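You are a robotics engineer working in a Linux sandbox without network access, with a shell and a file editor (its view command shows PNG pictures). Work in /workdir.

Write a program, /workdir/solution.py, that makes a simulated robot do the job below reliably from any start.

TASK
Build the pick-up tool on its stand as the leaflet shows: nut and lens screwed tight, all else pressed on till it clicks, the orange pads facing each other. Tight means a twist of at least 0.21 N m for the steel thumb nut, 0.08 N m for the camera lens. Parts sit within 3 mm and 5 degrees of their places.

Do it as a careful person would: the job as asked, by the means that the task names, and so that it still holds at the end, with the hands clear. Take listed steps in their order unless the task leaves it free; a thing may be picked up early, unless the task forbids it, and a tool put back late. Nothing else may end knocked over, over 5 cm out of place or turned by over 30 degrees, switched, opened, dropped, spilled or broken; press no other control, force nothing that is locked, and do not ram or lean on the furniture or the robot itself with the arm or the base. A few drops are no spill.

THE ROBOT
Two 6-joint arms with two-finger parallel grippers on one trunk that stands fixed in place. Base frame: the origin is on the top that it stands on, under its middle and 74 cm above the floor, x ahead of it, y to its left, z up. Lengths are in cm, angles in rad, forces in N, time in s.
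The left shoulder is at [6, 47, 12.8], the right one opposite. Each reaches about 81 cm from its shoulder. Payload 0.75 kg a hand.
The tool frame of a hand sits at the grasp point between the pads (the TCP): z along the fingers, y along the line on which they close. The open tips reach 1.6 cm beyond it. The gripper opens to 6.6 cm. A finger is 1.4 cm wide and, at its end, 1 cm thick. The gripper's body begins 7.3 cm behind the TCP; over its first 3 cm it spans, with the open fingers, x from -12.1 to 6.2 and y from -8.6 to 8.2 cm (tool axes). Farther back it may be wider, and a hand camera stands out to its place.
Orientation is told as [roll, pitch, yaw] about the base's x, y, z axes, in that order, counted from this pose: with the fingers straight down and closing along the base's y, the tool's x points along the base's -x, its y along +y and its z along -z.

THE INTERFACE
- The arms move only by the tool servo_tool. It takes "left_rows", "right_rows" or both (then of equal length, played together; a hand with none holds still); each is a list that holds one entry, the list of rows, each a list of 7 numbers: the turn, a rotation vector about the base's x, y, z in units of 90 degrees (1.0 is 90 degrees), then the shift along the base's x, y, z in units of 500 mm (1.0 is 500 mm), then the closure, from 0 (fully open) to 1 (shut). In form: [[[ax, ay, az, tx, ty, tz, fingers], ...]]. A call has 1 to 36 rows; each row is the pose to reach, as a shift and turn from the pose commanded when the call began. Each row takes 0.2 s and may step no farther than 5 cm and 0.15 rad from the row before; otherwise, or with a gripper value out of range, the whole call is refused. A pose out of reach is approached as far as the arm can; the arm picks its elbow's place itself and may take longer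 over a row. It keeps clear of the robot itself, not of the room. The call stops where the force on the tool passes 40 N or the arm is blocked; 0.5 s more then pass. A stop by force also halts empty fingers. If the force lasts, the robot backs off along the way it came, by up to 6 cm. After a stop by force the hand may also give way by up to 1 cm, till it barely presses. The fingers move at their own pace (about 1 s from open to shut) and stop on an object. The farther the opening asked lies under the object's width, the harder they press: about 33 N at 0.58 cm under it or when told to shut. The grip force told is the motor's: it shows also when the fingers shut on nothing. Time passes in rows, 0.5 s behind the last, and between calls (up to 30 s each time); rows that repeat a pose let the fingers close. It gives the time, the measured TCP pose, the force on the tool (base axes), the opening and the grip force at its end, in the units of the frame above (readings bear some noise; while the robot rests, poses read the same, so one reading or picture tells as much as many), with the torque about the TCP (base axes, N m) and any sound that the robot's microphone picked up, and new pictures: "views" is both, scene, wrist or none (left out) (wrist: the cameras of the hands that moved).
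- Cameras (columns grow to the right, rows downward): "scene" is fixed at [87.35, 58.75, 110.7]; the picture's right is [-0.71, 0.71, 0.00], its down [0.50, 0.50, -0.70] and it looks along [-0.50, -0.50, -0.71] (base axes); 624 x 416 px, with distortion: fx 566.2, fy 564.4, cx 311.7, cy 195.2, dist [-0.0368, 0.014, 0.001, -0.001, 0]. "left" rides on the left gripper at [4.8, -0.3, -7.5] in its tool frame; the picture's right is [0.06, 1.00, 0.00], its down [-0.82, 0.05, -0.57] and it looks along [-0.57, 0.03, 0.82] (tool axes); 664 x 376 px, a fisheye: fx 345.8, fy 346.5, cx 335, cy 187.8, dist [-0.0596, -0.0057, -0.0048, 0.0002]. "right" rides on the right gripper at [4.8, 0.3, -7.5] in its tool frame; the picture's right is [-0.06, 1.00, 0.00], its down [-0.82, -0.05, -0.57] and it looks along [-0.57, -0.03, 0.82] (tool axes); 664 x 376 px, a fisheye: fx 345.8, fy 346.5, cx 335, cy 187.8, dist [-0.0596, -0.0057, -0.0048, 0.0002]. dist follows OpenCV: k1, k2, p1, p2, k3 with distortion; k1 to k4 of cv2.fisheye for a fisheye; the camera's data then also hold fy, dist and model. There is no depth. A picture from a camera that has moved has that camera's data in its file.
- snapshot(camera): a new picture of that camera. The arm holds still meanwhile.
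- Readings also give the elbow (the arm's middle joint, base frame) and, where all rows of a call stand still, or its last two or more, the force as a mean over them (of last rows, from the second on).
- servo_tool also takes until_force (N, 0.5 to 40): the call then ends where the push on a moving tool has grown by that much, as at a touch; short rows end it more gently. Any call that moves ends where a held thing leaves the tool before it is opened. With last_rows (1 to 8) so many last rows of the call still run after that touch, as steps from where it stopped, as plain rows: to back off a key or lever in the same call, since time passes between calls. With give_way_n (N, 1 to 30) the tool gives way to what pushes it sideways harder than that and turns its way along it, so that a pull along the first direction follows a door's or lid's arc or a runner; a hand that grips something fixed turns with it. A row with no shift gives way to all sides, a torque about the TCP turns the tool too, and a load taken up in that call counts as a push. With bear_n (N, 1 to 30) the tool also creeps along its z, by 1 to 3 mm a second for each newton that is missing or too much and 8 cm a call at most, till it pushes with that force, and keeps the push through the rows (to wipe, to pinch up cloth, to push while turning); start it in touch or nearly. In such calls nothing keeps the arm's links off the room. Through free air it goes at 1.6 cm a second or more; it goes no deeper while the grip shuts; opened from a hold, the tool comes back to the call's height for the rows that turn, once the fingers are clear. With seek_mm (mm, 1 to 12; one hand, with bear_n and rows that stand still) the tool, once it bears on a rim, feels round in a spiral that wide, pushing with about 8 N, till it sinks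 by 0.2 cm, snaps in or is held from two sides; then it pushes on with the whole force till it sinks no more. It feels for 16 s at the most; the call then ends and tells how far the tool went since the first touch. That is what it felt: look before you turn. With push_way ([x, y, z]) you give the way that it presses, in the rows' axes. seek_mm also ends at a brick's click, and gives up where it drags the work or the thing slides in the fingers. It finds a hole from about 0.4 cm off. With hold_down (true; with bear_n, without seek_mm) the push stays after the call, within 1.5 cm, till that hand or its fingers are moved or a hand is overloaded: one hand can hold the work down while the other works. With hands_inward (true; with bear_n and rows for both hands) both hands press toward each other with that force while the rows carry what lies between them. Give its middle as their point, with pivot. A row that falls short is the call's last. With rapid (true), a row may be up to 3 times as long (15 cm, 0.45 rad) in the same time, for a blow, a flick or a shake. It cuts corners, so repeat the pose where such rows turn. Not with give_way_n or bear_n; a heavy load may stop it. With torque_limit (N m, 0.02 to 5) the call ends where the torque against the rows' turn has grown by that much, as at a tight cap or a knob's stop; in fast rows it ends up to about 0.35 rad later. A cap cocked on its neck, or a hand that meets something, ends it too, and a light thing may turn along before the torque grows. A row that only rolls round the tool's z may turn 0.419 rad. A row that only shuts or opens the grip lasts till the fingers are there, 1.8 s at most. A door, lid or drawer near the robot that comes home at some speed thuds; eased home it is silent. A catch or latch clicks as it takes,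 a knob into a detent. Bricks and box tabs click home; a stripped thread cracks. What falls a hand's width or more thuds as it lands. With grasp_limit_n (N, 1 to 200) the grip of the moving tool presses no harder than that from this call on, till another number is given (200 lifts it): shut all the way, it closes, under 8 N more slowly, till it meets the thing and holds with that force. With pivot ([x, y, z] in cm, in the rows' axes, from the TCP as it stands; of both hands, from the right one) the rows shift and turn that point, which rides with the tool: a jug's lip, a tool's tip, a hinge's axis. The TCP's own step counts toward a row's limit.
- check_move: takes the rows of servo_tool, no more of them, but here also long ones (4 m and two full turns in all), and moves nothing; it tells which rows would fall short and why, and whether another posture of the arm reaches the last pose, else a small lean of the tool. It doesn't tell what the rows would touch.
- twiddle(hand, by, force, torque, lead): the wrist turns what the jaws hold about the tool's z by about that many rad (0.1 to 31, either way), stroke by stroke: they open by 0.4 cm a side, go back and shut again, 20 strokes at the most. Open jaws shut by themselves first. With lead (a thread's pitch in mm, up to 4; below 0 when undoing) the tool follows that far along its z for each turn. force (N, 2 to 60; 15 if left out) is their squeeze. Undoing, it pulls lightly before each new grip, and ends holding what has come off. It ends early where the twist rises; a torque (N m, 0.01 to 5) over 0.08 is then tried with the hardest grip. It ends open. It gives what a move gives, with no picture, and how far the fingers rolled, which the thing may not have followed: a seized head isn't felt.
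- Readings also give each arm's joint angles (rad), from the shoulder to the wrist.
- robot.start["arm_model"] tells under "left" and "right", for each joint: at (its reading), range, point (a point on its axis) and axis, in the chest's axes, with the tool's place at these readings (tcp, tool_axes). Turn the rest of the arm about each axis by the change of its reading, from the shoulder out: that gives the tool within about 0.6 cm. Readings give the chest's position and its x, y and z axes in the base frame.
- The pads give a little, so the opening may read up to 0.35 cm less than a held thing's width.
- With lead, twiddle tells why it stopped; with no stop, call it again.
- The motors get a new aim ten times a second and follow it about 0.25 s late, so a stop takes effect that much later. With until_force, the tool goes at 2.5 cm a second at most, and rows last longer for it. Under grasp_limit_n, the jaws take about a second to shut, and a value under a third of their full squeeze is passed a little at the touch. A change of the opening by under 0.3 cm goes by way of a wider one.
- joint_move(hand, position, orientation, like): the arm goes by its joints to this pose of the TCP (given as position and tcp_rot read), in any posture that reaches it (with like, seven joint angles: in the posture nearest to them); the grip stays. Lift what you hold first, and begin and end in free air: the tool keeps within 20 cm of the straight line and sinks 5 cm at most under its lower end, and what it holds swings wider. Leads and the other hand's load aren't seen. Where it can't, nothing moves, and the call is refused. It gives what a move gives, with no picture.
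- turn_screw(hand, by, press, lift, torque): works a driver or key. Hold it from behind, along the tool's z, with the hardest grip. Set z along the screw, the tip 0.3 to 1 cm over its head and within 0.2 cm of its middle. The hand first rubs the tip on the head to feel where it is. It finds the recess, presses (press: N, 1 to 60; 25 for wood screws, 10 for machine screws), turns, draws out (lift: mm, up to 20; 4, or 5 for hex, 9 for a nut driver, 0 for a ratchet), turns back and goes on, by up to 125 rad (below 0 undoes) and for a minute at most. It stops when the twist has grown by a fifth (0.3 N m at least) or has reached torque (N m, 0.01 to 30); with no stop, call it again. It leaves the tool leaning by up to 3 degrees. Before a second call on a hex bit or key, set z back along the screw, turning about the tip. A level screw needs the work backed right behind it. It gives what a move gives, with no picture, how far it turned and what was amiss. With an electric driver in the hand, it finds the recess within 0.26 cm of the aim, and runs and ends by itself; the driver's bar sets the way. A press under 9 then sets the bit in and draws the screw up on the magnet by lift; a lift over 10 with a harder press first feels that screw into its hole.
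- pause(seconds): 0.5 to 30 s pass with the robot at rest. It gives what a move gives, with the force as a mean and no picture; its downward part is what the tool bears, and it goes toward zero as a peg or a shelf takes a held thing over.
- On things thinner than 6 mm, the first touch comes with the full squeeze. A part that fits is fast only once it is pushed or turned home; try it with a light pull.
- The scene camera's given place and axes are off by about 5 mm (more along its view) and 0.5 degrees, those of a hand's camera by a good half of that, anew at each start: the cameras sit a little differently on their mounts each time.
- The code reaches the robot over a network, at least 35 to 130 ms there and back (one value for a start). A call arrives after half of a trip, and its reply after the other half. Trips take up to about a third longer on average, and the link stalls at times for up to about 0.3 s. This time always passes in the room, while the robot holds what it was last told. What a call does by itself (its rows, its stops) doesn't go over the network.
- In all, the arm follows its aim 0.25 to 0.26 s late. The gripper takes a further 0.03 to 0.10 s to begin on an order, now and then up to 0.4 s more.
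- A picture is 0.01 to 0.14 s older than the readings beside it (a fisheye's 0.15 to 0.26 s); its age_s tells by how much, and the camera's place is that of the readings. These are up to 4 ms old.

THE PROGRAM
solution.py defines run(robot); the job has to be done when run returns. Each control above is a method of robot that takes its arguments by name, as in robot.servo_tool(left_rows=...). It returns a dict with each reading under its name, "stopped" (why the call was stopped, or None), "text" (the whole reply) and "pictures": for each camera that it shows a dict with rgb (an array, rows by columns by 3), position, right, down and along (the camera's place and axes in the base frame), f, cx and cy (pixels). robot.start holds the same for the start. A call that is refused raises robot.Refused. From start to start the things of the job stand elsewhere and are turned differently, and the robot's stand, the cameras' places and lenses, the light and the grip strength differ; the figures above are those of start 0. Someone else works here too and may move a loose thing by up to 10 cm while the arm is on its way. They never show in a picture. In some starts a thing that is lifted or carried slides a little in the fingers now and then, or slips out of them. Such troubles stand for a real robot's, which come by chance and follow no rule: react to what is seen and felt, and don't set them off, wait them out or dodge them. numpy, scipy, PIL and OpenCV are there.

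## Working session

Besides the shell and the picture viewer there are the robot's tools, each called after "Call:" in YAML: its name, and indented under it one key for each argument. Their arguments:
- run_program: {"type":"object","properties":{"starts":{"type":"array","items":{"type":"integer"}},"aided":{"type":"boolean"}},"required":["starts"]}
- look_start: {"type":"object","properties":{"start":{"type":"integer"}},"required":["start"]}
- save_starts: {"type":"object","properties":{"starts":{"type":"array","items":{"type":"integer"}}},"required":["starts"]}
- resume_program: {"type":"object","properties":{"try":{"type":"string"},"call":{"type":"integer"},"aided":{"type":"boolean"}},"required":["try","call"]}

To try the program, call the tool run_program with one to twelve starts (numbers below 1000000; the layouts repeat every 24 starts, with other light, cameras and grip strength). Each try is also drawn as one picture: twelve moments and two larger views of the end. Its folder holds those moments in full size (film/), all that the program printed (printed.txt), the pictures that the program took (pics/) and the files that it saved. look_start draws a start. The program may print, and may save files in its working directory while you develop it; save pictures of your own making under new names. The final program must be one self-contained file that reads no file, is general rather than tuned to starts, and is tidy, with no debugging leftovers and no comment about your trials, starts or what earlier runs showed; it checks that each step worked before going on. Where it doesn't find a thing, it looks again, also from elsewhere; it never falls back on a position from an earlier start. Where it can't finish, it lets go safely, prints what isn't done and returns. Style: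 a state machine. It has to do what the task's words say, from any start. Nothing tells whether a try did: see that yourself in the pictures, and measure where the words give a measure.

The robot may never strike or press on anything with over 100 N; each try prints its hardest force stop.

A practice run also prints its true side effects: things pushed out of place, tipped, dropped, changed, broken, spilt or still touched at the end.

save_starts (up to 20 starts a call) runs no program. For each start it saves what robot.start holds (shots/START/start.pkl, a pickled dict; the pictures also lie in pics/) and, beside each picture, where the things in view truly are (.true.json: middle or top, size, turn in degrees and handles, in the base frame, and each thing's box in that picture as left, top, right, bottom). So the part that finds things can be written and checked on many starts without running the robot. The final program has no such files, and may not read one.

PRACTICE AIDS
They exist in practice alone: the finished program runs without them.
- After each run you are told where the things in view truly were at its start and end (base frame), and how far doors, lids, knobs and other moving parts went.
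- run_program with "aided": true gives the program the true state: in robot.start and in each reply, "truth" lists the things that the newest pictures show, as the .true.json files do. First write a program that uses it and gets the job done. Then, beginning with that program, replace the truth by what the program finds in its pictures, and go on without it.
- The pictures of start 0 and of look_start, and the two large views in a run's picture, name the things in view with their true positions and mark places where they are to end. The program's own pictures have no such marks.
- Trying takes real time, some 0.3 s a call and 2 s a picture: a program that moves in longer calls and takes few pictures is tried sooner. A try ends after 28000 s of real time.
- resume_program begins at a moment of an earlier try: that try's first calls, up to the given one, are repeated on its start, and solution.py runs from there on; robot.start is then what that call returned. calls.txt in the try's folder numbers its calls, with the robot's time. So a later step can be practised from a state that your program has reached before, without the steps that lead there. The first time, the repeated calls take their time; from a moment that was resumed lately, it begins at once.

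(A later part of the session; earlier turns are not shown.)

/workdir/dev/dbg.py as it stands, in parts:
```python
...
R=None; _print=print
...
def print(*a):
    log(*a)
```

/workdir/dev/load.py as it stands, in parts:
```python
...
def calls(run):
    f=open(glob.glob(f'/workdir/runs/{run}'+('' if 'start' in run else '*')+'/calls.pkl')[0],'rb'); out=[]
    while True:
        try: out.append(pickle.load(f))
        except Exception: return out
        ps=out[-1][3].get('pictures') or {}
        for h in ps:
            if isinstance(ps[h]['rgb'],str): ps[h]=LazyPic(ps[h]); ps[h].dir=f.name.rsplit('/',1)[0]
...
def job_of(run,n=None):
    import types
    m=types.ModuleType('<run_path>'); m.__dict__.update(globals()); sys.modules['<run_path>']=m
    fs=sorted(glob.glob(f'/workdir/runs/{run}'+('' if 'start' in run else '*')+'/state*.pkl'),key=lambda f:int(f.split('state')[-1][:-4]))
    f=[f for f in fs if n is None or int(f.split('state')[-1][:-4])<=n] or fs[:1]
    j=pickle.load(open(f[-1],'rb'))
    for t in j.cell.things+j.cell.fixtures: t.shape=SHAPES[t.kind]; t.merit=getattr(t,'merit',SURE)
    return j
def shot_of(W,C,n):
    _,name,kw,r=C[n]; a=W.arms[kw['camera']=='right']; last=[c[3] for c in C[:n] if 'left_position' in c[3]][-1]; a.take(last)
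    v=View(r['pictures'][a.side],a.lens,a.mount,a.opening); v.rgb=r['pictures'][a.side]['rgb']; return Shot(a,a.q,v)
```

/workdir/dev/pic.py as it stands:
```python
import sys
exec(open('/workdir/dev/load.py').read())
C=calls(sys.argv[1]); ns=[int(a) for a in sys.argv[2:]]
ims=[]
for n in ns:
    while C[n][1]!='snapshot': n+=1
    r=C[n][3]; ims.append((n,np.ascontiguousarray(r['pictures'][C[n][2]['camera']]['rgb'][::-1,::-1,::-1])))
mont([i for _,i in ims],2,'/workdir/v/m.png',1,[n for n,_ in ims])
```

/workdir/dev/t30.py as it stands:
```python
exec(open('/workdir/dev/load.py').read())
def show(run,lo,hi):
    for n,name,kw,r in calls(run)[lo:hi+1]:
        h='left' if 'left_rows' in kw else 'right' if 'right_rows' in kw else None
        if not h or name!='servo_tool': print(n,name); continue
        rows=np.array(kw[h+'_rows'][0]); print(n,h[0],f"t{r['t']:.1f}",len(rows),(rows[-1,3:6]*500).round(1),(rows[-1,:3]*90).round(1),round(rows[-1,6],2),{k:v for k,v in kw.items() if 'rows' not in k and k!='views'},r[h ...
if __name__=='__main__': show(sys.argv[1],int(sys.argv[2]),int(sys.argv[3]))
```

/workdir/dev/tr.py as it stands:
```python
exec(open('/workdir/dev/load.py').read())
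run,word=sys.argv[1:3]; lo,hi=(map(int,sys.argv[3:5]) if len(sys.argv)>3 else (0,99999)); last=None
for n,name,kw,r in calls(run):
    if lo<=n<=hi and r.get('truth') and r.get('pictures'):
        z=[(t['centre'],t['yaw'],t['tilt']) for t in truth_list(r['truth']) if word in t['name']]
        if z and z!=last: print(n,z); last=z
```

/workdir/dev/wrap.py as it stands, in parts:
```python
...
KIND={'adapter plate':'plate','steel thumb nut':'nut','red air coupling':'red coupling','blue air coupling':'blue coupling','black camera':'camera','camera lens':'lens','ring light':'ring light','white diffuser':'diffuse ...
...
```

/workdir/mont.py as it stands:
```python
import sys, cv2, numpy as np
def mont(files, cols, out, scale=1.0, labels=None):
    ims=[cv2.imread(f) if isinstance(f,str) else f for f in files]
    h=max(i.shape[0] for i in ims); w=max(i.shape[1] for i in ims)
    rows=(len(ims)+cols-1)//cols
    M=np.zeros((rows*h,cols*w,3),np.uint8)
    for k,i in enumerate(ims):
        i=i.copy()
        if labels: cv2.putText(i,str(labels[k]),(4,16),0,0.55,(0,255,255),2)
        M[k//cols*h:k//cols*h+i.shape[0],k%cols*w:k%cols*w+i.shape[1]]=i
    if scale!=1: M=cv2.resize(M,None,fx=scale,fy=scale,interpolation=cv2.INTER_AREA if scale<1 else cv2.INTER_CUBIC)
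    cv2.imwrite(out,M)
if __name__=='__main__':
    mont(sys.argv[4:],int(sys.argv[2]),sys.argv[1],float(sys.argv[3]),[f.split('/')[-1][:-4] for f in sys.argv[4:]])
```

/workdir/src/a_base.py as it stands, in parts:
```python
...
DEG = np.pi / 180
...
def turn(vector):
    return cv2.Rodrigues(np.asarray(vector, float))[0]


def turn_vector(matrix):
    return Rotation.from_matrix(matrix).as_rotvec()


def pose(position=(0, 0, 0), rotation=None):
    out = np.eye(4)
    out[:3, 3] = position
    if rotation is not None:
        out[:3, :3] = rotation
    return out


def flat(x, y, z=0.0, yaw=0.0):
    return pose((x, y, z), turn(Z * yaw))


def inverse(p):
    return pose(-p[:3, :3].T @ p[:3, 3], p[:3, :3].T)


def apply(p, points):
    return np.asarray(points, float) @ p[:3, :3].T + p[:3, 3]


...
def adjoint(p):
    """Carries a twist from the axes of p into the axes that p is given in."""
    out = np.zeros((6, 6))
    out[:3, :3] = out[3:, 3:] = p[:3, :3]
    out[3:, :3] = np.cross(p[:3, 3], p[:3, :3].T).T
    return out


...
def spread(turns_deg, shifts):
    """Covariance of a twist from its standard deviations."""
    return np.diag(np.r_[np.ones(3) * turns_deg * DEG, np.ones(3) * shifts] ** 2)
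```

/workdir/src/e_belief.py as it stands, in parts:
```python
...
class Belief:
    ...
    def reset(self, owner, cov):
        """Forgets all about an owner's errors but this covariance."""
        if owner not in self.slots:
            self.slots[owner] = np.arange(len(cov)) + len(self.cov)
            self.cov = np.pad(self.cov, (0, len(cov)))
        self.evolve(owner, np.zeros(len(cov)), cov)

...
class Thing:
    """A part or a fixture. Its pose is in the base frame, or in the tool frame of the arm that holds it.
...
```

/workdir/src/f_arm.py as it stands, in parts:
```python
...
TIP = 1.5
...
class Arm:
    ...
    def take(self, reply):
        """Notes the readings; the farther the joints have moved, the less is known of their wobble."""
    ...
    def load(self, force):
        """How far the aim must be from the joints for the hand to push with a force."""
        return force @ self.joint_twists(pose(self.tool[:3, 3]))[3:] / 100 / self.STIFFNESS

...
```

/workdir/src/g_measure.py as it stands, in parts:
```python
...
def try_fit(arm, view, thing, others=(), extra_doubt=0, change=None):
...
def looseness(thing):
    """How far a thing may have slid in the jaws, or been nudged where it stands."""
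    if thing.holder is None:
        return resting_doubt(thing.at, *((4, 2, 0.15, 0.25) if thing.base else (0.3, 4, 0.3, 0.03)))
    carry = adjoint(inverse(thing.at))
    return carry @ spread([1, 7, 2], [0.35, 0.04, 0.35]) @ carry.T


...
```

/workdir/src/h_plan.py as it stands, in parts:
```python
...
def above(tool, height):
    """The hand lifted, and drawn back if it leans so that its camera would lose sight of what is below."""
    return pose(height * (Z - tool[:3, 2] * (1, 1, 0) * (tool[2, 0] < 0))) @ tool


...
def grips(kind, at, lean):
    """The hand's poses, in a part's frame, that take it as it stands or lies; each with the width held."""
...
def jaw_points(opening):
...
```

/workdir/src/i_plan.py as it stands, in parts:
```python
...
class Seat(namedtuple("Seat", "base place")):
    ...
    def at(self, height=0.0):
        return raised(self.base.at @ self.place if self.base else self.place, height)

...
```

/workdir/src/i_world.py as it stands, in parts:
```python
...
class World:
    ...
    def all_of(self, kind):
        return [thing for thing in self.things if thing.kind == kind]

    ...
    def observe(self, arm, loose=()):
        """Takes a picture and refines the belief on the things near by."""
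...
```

View /workdir/v/m1.png

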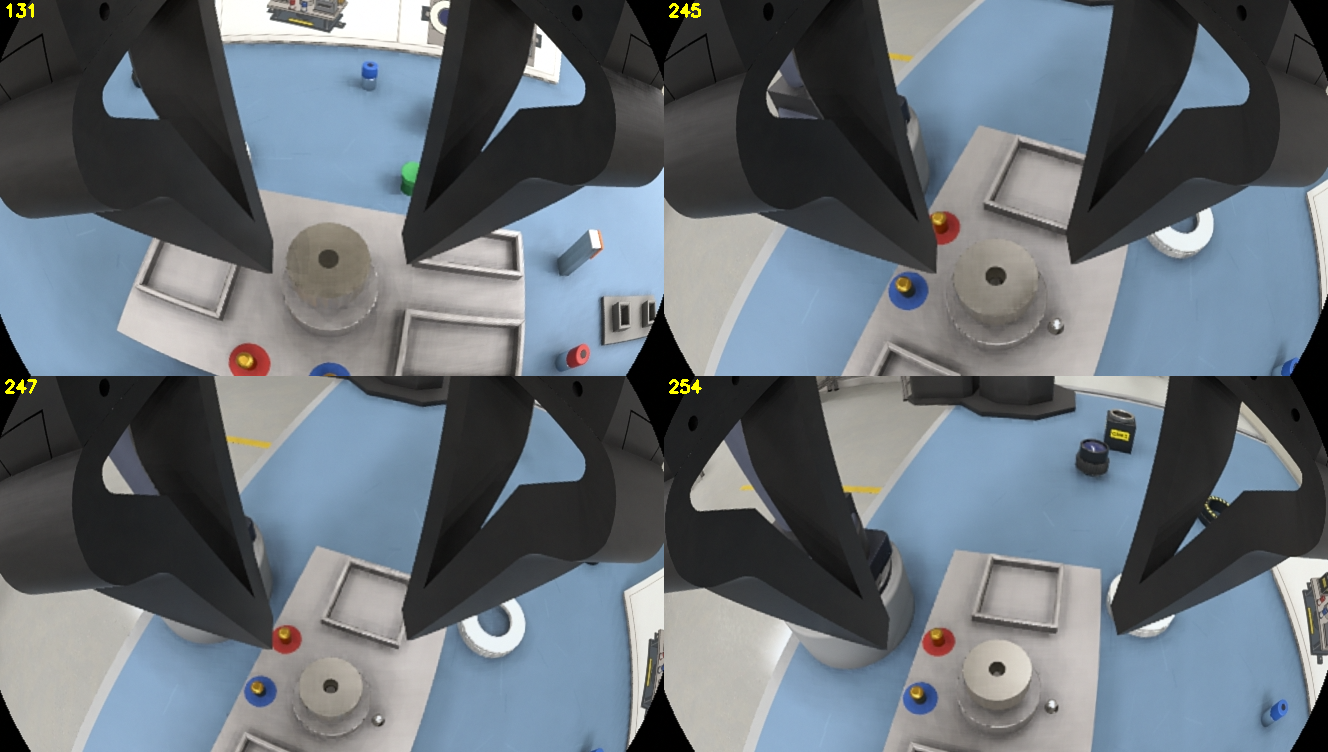

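View /workdir/v/m.png

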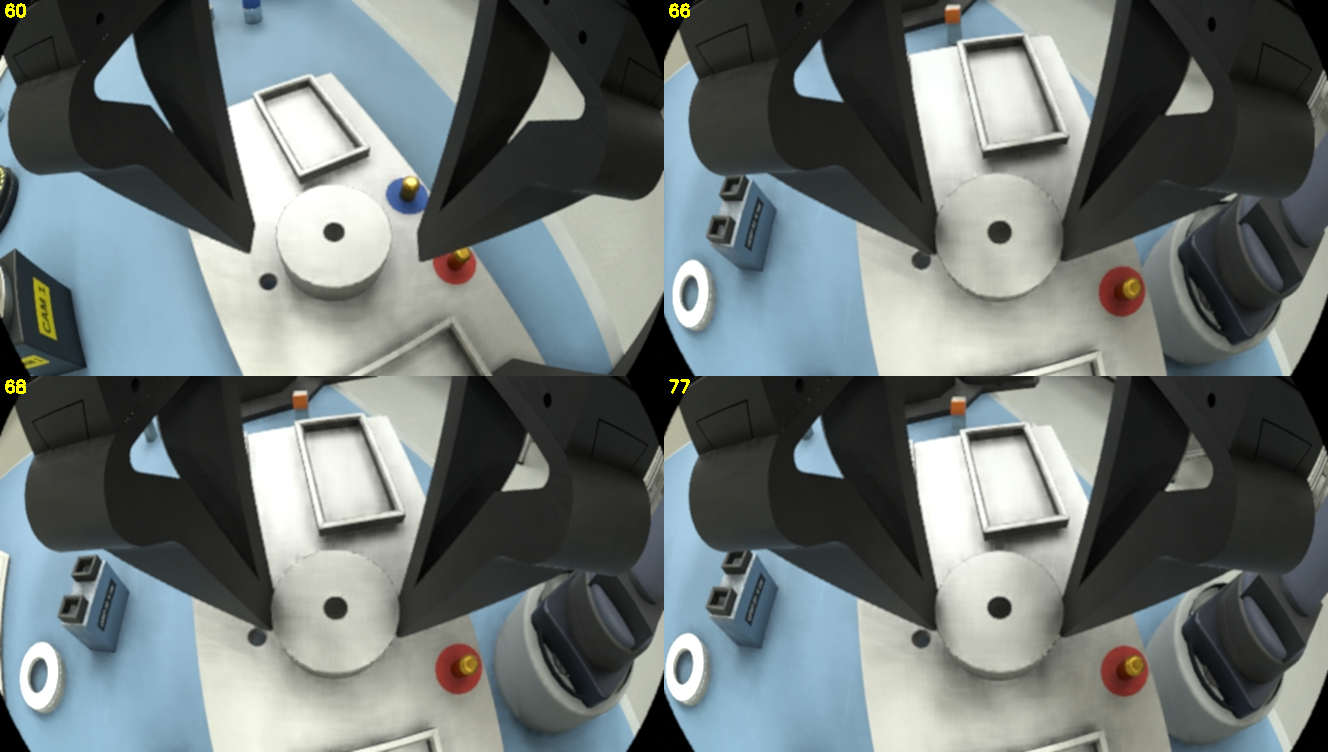

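```bash
cd /workdir && cat > dev/v1.py <<'E'
exec(open('/workdir/dev/load.py').read())
for s in range(24):
    th={}
    for c in ['scene','left','right']:
        for t in json.load(open(f'/workdir/shots/{s}/pics/000_{c}.true.json'))['things']:
            if t['name'] not in KIND: th[t['name']]={k:v for k,v in t.items() if k not in('box','name')}
    print(s,th if s<1 else {k:(v['centre'],v.get('yaw')) for k,v in th.items()})
E
python3 dev/v1.py | cut -c1-900; python3 dev/t30.py 046_start105 296 308;  python3 dev/t30.py 045_start74 224 236
```

```text
0 {}
1 {'leaflet': ([51.6, -9.2, 13.3], -94.0)}
2 {'leaflet': ([50.8, -7.9, 13.3], -88.0)}
3 {}
4 {'leaflet': ([51.5, -11.3, 13.3], -87.0)}
5 {'leaflet': ([49.4, -14.3, 13.3], -93.0)}
6 {'leaflet': ([51.5, 4.6, 13.3], -90.0)}
7 {'leaflet': ([51.9, -11.3, 13.3], -90.0)}
8 {'leaflet': ([52.5, 0.9, 13.3], -88.0)}
9 {'leaflet': ([50.8, -6.5, 13.3], -85.0)}
10 {'leaflet': ([50.4, -2.6, 13.3], -90.0)}
11 {}
12 {'leaflet': ([51.9, -15.3, 13.3], -88.0)}
13 {}
14 {'leaflet': ([50.4, -4.9, 13.3], -93.0)}
15 {'leaflet': ([50.7, -6.4, 13.3], -94.0)}
16 {'leaflet': ([51.5, -12.9, 13.3], -88.0)}
17 {'leaflet': ([50.2, -4.6, 13.3], -86.0)}
18 {'leaflet': ([49.4, -16.7, 13.3], -86.0)}
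19 {'leaflet': ([47.3, 1.4, 13.3], -94.0)}
20 {'leaflet': ([47.0, -0.2, 13.3], -89.0)}
21 {'leaflet': ([53.2, -7.3, 13.3], -89.0)}
22 {'leaflet': ([52.3, -12.5, 13.3], -91.0)}
23 {'leaflet': ([52.0, -18.1, 13.3], -93.0)}
296 check_move
297 r t504.2 14 [  52.  -305.2  -39.5] [ -9.4 -24.6  40.3] 0.0 {} [27.91, -39.87, 21.89] [ 0.5 -3.3 -1.5] F [6.1, 3.2, 4.0] 6.61 0.1  
298 check_move
299 check_move
300 l t508.6 14 [ 135.2 -264.2  -92.9] [-5.3 23.6 28.1] 0.0 {} [41.47, 13.85, 12.93] [-1.  22.1 30. ] F [-12.3, 8.6, -3.5] 6.58 0.1  
301 snapshot
302 check_move
303 l t513.2 14 [-133.8  263.3   96.2] [  5.3 -23.7 -29.6] 0.0 {} [28.09, 39.67, 23.02] [-2.9 -1.3 -0.6] F [5.1, -3.8, 4.6] 6.58 0.1  
304 check_move
305 check_move
306 r t517.6 19 [299.5 114.2 -85.4] [ 18.1  18.5 -90.1] 0.0 {} [56.16, -28.28, 14.19] [ -2.7  17.9 -91.8] F [6.1, 1.7, 5.6] 6.61 0.0  stopped in row 18 (right hand): the force on the t
307 r t520.4 11 [  5.2 -11.8  32.1] [ 1.1  0.8 -1.2] 0.0 {} [55.92, -28.56, 16.76] [ -4.2  18.5 -92. ] F [-27.0, -4.4, -10.5] 6.61 0.1  
308 check_move
224 r t389.9 9 [ 36.1 161.9   6.2] [2.3 0.6 1.2] 0.0 {} [24.17, -4.99, 23.71] [ 0.9 21.5 -3.9] F [-6.9, -12.5, -6.7] 6.62 0.1  
225 joint_move
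226 r t392.1 4 [-7.5 -4.   3.9] [ 0.3 -0.7 -0.5] 0.0 {} [23.88, -5.36, 23.19] [ 1.3 22.  -4.2] F [8.5, 13.8, 4.8] 6.62 0.0  
227 snapshot
228 check_move
229 r t405.6 15 [  46.3 -342.9  -20. ] [ -3.  -24.4   4.7] 0.0 {} [28.15, -39.83, 22.39] [ 0.4 -2.3  0.9] F [4.9, 3.2, 4.1] 6.62 0.0  
230 check_move
231 check_move
232 l t409.2 14 [ 223.6 -249.4  -93.4] [-9.  19.8 58.6] 0.0 {} [49.73, 15.57, 12.53] [ 0.7 21.4 55.5] F [-13.7, 8.9, -2.6] 6.58 0.0  
233 snapshot
234 check_move
235 check_move
236 l t412.4 7 [-83.4 -18.8  11.7] [-0.9 -1.6 -0.1] 0.0 {} [41.66, 13.81, 13.12] [-0.3 21.2 55.4] F [13.3, -8.4, 0.1] 6.58 0.2  
```

```bash
cd /workdir && cat > dev/v2.py <<'E'
exec(open('/workdir/dev/load.py').read())
print([t for t in json.load(open('/workdir/shots/2/pics/000_scene.true.json'))['things'] if t['name']=='leaflet'])
ims=[];names=[]
for run in sys.argv[1:]:
    j=job_of(run,60); S=j.cell.surroundings; s=int(run.split('start')[1])%24
    im=np.zeros((*S.inland.shape,3),np.uint8); im[...,2]=np.clip(S.inland<0,0,1)*np.clip(120-S.inland*6,0,255); im[...,1]=(S.inland>=0)*np.clip(60+S.inland*3,0,200)
    im=cv2.resize(im,None,fx=3,fy=3,interpolation=cv2.INTER_NEAREST); px=lambda p:(int((p[0]+40.5)*3),int((p[1]+80.5)*3))
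    for t in j.cell.things+j.cell.fixtures: cv2.circle(im,px(t.at[:2,3]),int(t.shape.radius*3),(255,255,255),1)
    for t in json.load(open(f'/workdir/shots/{s}/pics/000_scene.true.json'))['things']:
        if t['name']=='leaflet':
            a,b=t['size'][:2]; P=apply(flat(*t['centre'][:2],0,t['yaw']*DEG),[(-a/2,-b/2,0),(a/2,-b/2,0),(a/2,b/2,0),(-a/2,b/2,0)]); cv2.polylines(im,[np.array([px(p) for p in P])],True,(255,255,0),1)
    ims.append(np.ascontiguousarray(im[::-1])); names.append(run)
mont(ims,4,'/workdir/v/m.png',1,names)
E
python3 dev/v2.py 046_start105 045_start74 045_start72 045_start76 045_start79 045_start80 045_start82 045_start83; python3 mont.py v/m1.png 2 1 shots/2/pics/000_scene.png shots/11/pics/000_scene.png shots/19/pics/000_scene.png shots/9/pics/000_scene.png
```

```text
[{'name': 'leaflet', 'centre': [50.8, -7.9, 13.3], 'size': [42.0, 19.3, 26.5], 'yaw': -88.0, 'tilt': 0, 'foot_top_z': [0.0, 26.5], 'box': [131, -29, 346, 167]}]
```

View /workdir/v/m.png

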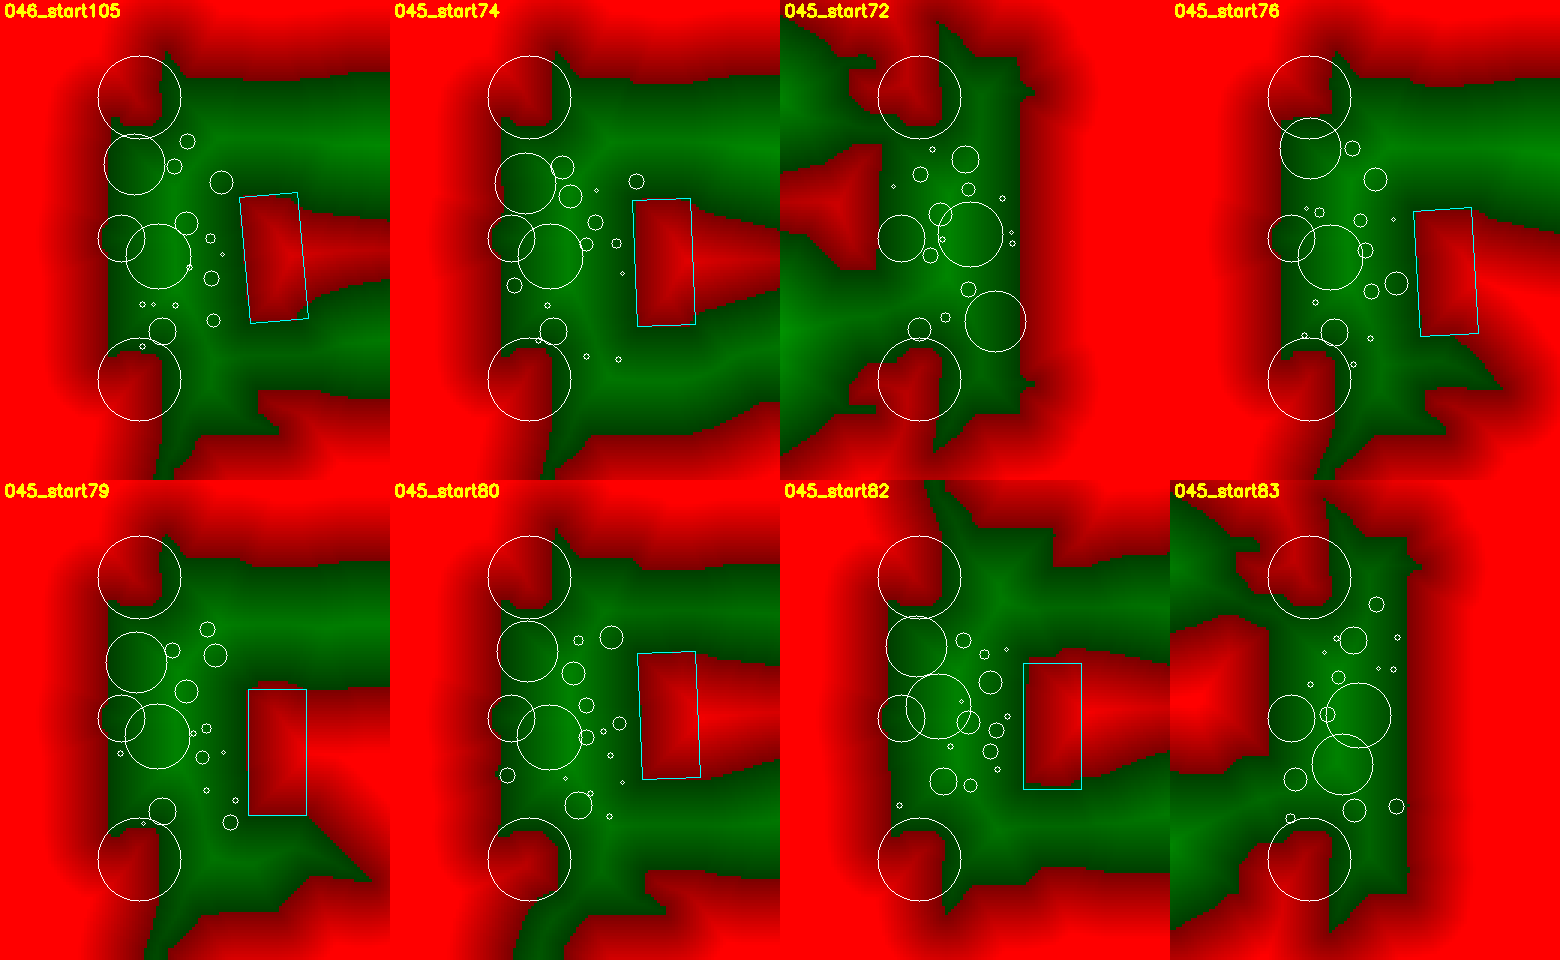

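View /workdir/v/m1.png

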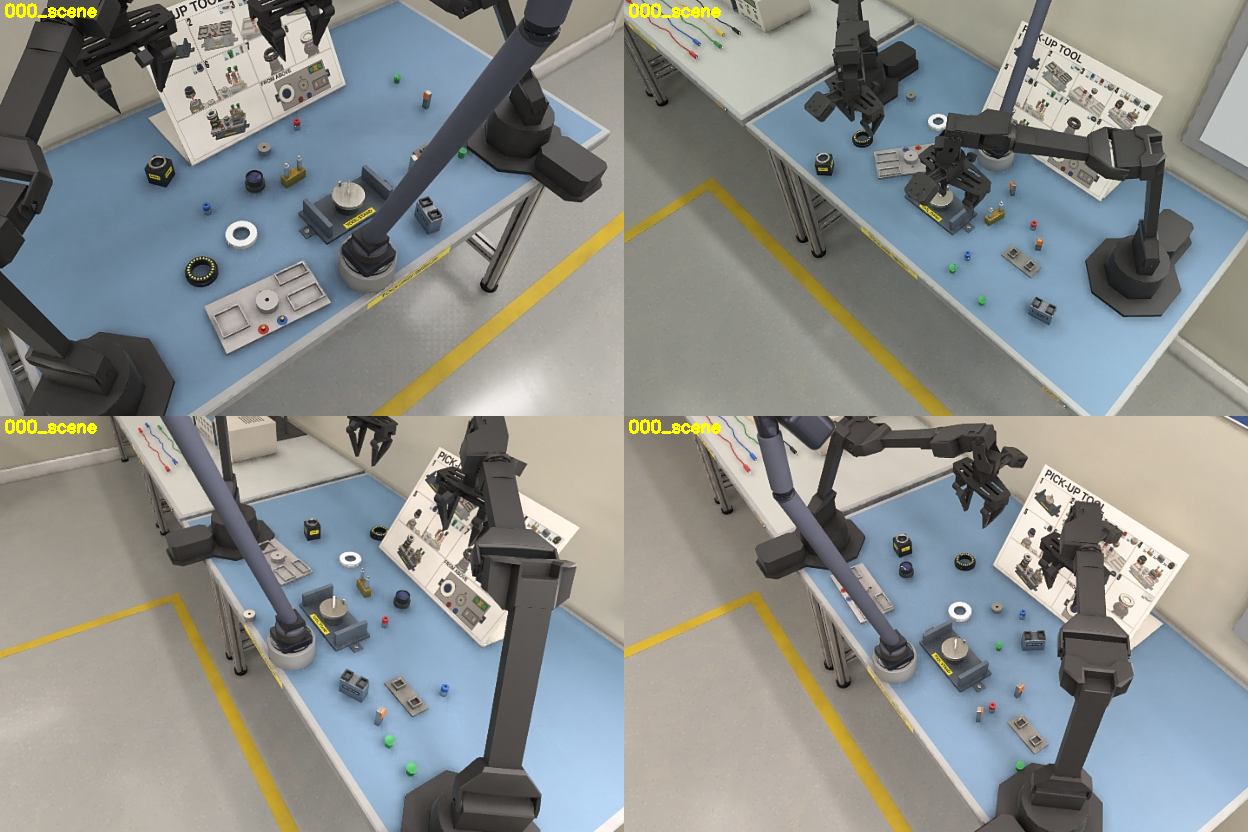

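```bash
cd /workdir && cat > dev/v3.py <<'E'
exec(open('/workdir/dev/load.py').read())
cam=Thing('camera',flat(0,0,0)); lens=Thing('lens',flat(0,0,4.45),cam); ring=Thing('ring light',flat(0,0,6.5),lens); dif=Thing('diffuser',flat(0,0,7.4),ring)
def dense(opening):
    P=[]
    for z in np.arange(-7.3,1.51,.2):
        up=TIP-z
        for x in np.linspace(min(-0.7, -0.1 - 0.17 * up), 0.9 + (0.24 if z > -3.6 else 0.32) * up, 8): P+= [(x,s*opening/2,z) for s in (-1,1)]
    return np.array(P)
def room(T,opening):
    P=apply(T,dense(opening)); r=np.hypot(P[:,0],P[:,1])-2.89; z=np.maximum(6.5-P[:,2],P[:,2]-8.5)
    return (np.hypot(np.maximum(r,0),np.maximum(z,0))+np.minimum(np.maximum(r,z),0)).min()
for lean in (-36,-42,-48,-52,-56,-60,32,40,48):
    g,w=next(grips('camera',flat(0,0),lean*DEG))
    out=[]
    for sh in ((0,0,0),(-.7,0,0),(-.7,0,-.6),(-1.2,0,-.6)):
        T=flat(sh[0]*np.sign(-lean),0,sh[2])@g
        out.append((round(room(T,4.0),2),round(min(room(above(T,h),5.1) for h in np.arange(0,7,.3)),2)))
    print(lean,g[:3,3],apply(g,Z*TIP),'low',apply(g,jaw_points(4))[:,2].min().round(2),out)
E
python3 dev/v3.py; python3 dev/tr.py 045_start83 "black camera" 700 900;  python3 dev/tr.py 045_start83 "ring" 700 900; python3 dev/pic.py 045_start83 765 768 842 845
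```

```text
-36 [-0.47  0.    3.55] [0.41 0.   2.33] low 1.8 [(np.float64(-0.26), np.float64(-0.02)), (np.float64(0.13), np.float64(0.3)), (np.float64(0.32), np.float64(0.5)), (np.float64(0.7), np.float64(0.83))]
-42 [-0.54  0.    3.49] [0.47 0.   2.38] low 1.78 [(np.float64(-0.02), np.float64(0.06)), (np.float64(0.45), np.float64(0.43)), (np.float64(0.71), np.float64(0.66)), (np.float64(1.08), np.float64(0.98))]
-48 [-0.59  0.    3.44] [0.52 0.   2.43] low 1.76 [(np.float64(0.31), np.float64(0.17)), (np.float64(0.79), np.float64(0.52)), (np.float64(1.12), np.float64(0.8)), (np.float64(1.48), np.float64(1.11))]
-52 [-0.63  0.    3.39] [0.55 0.   2.47] low 1.76 [(np.float64(0.57), np.float64(0.22)), (np.float64(1.03), np.float64(0.58)), (np.float64(1.4), np.float64(0.86)), (np.float64(1.74), np.float64(1.19))]
-56 [-0.66  0.    3.35] [0.58 0.   2.51] low 1.76 [(np.float64(0.83), np.float64(0.24)), (np.float64(1.27), np.float64(0.64)), (np.float64(1.67), np.float64(0.93)), (np.float64(2.0), np.float64(1.24))]
-60 [-0.69  0.    3.3 ] [0.61 0.   2.55] low 1.77 [(np.float64(1.1), np.float64(0.29)), (np.float64(1.51), np.float64(0.67)), (np.float64(1.95), np.float64(0.99)), (np.float64(2.25), np.float64(1.3))]
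32 [0.42 0.   3.58] [-0.37  0.    2.31] low 1.94 [(np.float64(-0.84), np.float64(-0.34)), (np.float64(-0.62), np.float64(-0.34)), (np.float64(-0.69), np.float64(-0.34)), (np.float64(-0.44), np.float64(-0.34))]
40 [0.51 0.   3.51] [-0.45  0.    2.36] low 1.91 [(np.float64(-0.67), np.float64(-0.34)), (np.float64(-0.34), np.float64(-0.34)), (np.float64(-0.31), np.float64(-0.34)), (np.float64(0.03), np.float64(-0.34))]
48 [0.59 0.   3.44] [-0.52  0.    2.43] low 1.91 [(np.float64(-0.36), np.float64(-0.34)), (np.float64(-0.04), np.float64(-0.34)), (np.float64(0.16), np.float64(-0.34)), (np.float64(0.5), np.float64(-0.34))]
708 [([22.3, -5.6, 7.6], -91.0, 0)]
768 [([22.3, -5.5, 7.6], -90.0, 0)]
842 [([22.3, -5.6, 7.9], -91.0, 9)]
897 [([7.9, 0.5, 2.3], -90.0, 82)]
708 [([20.9, -30.6, 0.8], 0.0, 0)]
718 [([22.8, -4.9, 15.3], 58.0, 1)]
720 [([22.4, -5.6, 15.1], 57.0, 4)]
738 [([22.3, -5.6, 12.9], 59.0, 0)]
758 [([22.3, -5.6, 12.3], 59.0, 0)]
768 [([22.3, -5.5, 12.3], 60.0, 0)]
842 [([22.2, -6.4, 12.6], 59.0, 8)]
897 [([12.7, 0.5, 3.0], 87.0, 84)]
```

View /workdir/v/m.png

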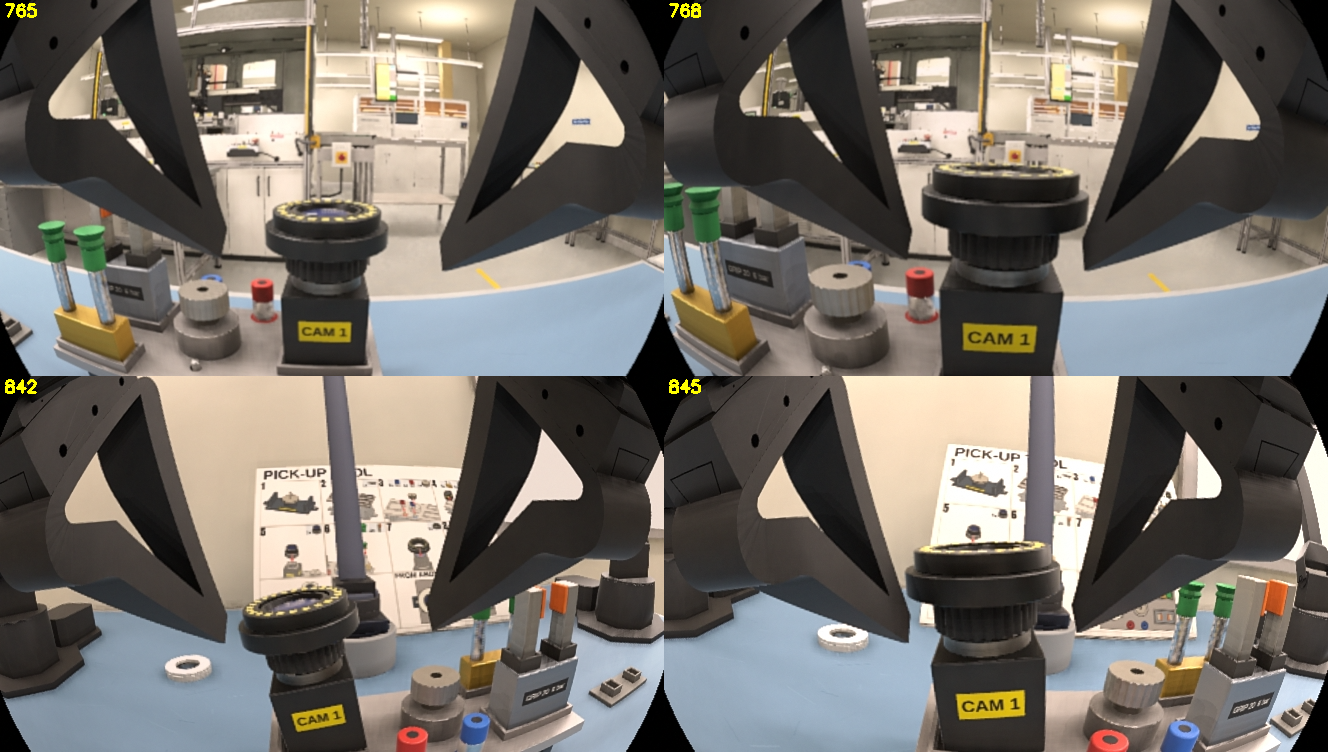

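```bash
cd /workdir && cp -r src src_bak11 && cat > dev/v4.py <<'E'
exec(open('/workdir/dev/load.py').read())
run='046_start100'; C=calls(run); j=job_of(run,40); W=j.cell
sh=shot_of(W,C,60); a=sh.arm; plate=W.all_of('plate')[0]
a.look=lambda: sh.view
for n in (51,54,57,60):
    sh=shot_of(W,C,n); W.observe(a,[plate] if n==57 else [])
for n in range(60,66): print(n,C[n][1],C[n][3].get('left_gripper_width'),C[n][3].get('left_position'))
a.take(C[62][3]); part=plate
part.at = inverse(a.tool) @ part.at; part.holder=a; a.held=part
carry = adjoint(inverse(part.at)); W.belief.reset(part, carry @ spread([0.7, 1.5, 1], [0.12, 0.05, 0.12]) @ carry.T)
sh=shot_of(W,C,66); loose=6*looseness(part); R=[]
t0=time.time()
for slide in (-.6,0,.6,1.2):
  for pitch in (0,-12,12):
    for spin in (0,-8,8,-16,16):
        ch=pose(Z*slide,turn((0,pitch*DEG,spin*DEG))); f=try_fit(a,sh.view,part,[],loose,ch); d=a.mount@f.seen_at@inverse(part.at)
        R.append((round(f.support,2),slide,pitch,spin,d[:3,3].round(2),(turn_vector(d[:3,:3])/DEG).round()))
print(time.time()-t0)
for r in sorted(R,key=lambda r:-r[0])[:14]: print(r)
E
python3 dev/v4.py; python3 dev/tr.py 046_start100 plate 50 100; cat dev/u8.py; grep -n "hints\|inspected" runs/045_start74/log.txt | cut -c1-180 | head -20
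```

```text
60 snapshot None None
61 servo_tool 5.02 [6.51, 30.39, 2.72]
62 servo_tool 3.77 [6.47, 30.38, 2.69]
63 servo_tool 3.77 [6.59, 30.78, 5.49]
64 check_move None None
65 servo_tool 3.64 [12.81, -5.93, 11.84]
8.261655807495117
(np.float64(0.66), 0.6, -12, 16, array([ 0.23, -0.09,  0.97]), array([ -3., -12.,  14.]))
(np.float64(0.66), 1.2, -12, 16, array([ 0.23, -0.09,  0.97]), array([ -3., -12.,  14.]))
(np.float64(0.6), 0, -12, 16, array([ 0.23, -0.09,  0.95]), array([ -3., -12.,  14.]))
(np.float64(0.39), -0.6, -12, 16, array([0.49, 0.09, 0.48]), array([ -3., -10.,  15.]))
(np.float64(0.39), 0.6, 0, 16, array([ 0.06, -0.15,  1.1 ]), array([-3., -7., 14.]))
(np.float64(0.32), 1.2, 0, 16, array([-0.03, -0.19,  1.16]), array([-4., -4., 14.]))
(np.float64(0.31), -0.6, 0, 16, array([ 0.1 ,  0.03, -0.57]), array([-0., -2., 15.]))
(np.float64(0.27), 0, -12, 8, array([ 0.38, -0.14,  0.06]), array([ 4., -8., 12.]))
(np.float64(0.25), -0.6, -12, 8, array([ 0.6 , -0.27, -0.22]), array([ 5., -7., 11.]))
(np.float64(0.25), 1.2, 12, 16, array([-0.49, -0.17,  1.31]), array([-2.,  8., 16.]))
(np.float64(0.24), 0, 0, 16, array([0.13, 0.12, 0.09]), array([ 3., -2., 16.]))
(np.float64(0.24), 0.6, -12, 8, array([ 0.22, -0.08,  0.89]), array([  8., -13.,  11.]))
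(np.float64(0.23), -0.6, 0, 8, array([ 0.22, -0.46, -0.26]), array([ 3., -0., 10.]))
(np.float64(0.22), -0.6, 12, 16, array([-0.39,  0.14, -0.73]), array([ 2.,  6., 15.]))
51 [([6.1, 30.1, 1.2], -84.0, 0)]
66 [([12.4, -6.3, 9.2], -104.0, 11)]
68 [([13.4, -6.2, 9.2], -104.0, 12)]
77 [([13.1, -6.1, 9.1], -104.0, 11)]
82 [([12.2, -4.7, 12.2], -91.0, 0)]
84 [([12.7, -6.3, 10.4], -90.0, 2)]
96 [([12.7, -6.1, 5.5], -90.0, 0)]
exec(open('/workdir/dev/load.py').read())
cv2.setNumThreads(1)
run,kind,x,y=sys.argv[1],sys.argv[2],float(sys.argv[3]),float(sys.argv[4])
j=job_of(run,0); W=j.cell; C=calls(run); ims=[]
for t in W.all_of(kind):
    if np.hypot(t.at[0,3]-x,t.at[1,3]-y)<3: W.drop(t)
sh=SHAPES[kind]; at=flat(x,y)
print('inland',W.surroundings.room(at[None,:3,3]))
for c in C:
    if c[1]=='snapshot':
        s=shot_of(W,C,c[0]); sa=inverse(s.camera())@at
        if in_view(s.view,sh,sa)>.7:
            sc=W.scan(s); px=s.view.lens.project(apply(sa,sh.middle)); t0=time.time()
            bl=[(int(np.linalg.norm(p-px)),r) for p,r in sc.blobs() if np.linalg.norm(p-px)<25]
            print(c[0],'ray',round(unit(at[:3,3]-s.camera()[:3,3])[2],2),'blobs',bl,'settle',round(float(sc.settle(sh,resting_poses(kind)[0],px,5)[0]),2),'weigh',round(float(sc.weigh(sh,at,resting_doubt(at,1.5,8,.5,.2))[0]),2),[(round(float(g[0]),2),g[2][:2,3].round()) for g in sc.guesses([kind],.8)],round(time.time()-t0,1))
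            ims.append(draw(s.view,[(sh,sa)],size=260))
cv2.imwrite('v/m.png',np.hstack(ims[:6]))
2:[28 73s]  hints stan1.26(13,-6,0.0,t0) grip1.19(1,-16,-0.0,t0)
5:[38 104s]  inspected>1.07 stan1.24(13,-6,0.0,t0)
8:[48 120s]  inspected>1.07 grip1.28(1,-16,-0.3,t0) grip1.03(-1,-15,2.1,t92)
37:[153 268s]  hints nut0.96(40,4,1.9,t180) nut0.92(42,-13,0.0,t0) nut0.91(-4,41,1.4,t90) nut0.91(42,-28,0.0,t0) nut0.90(40,10,0.6,t51) nut0.89(27,-67,0.6,t51)
53:[227 392s]  hints nut0.99(19,13,0.7,t50) nut0.98(50,12,1.4,t90) nut0.95(41,11,0.0,t0) nut0.95(42,-6,0.6,t51) nut0.94(42,-28,0.6,t51) nut0.93(40,4,1.9,t180)
68:[292 492s]  hints nut0.93(19,16,1.4,t90) nut0.86(33,6,1.4,t90) nut0.78(41,-25,1.4,t90) nut0.76(-4,-19,0.6,t51) nut0.75(15,-43,1.4,t90) nut0.75(40,-19,0.0,t0)
```

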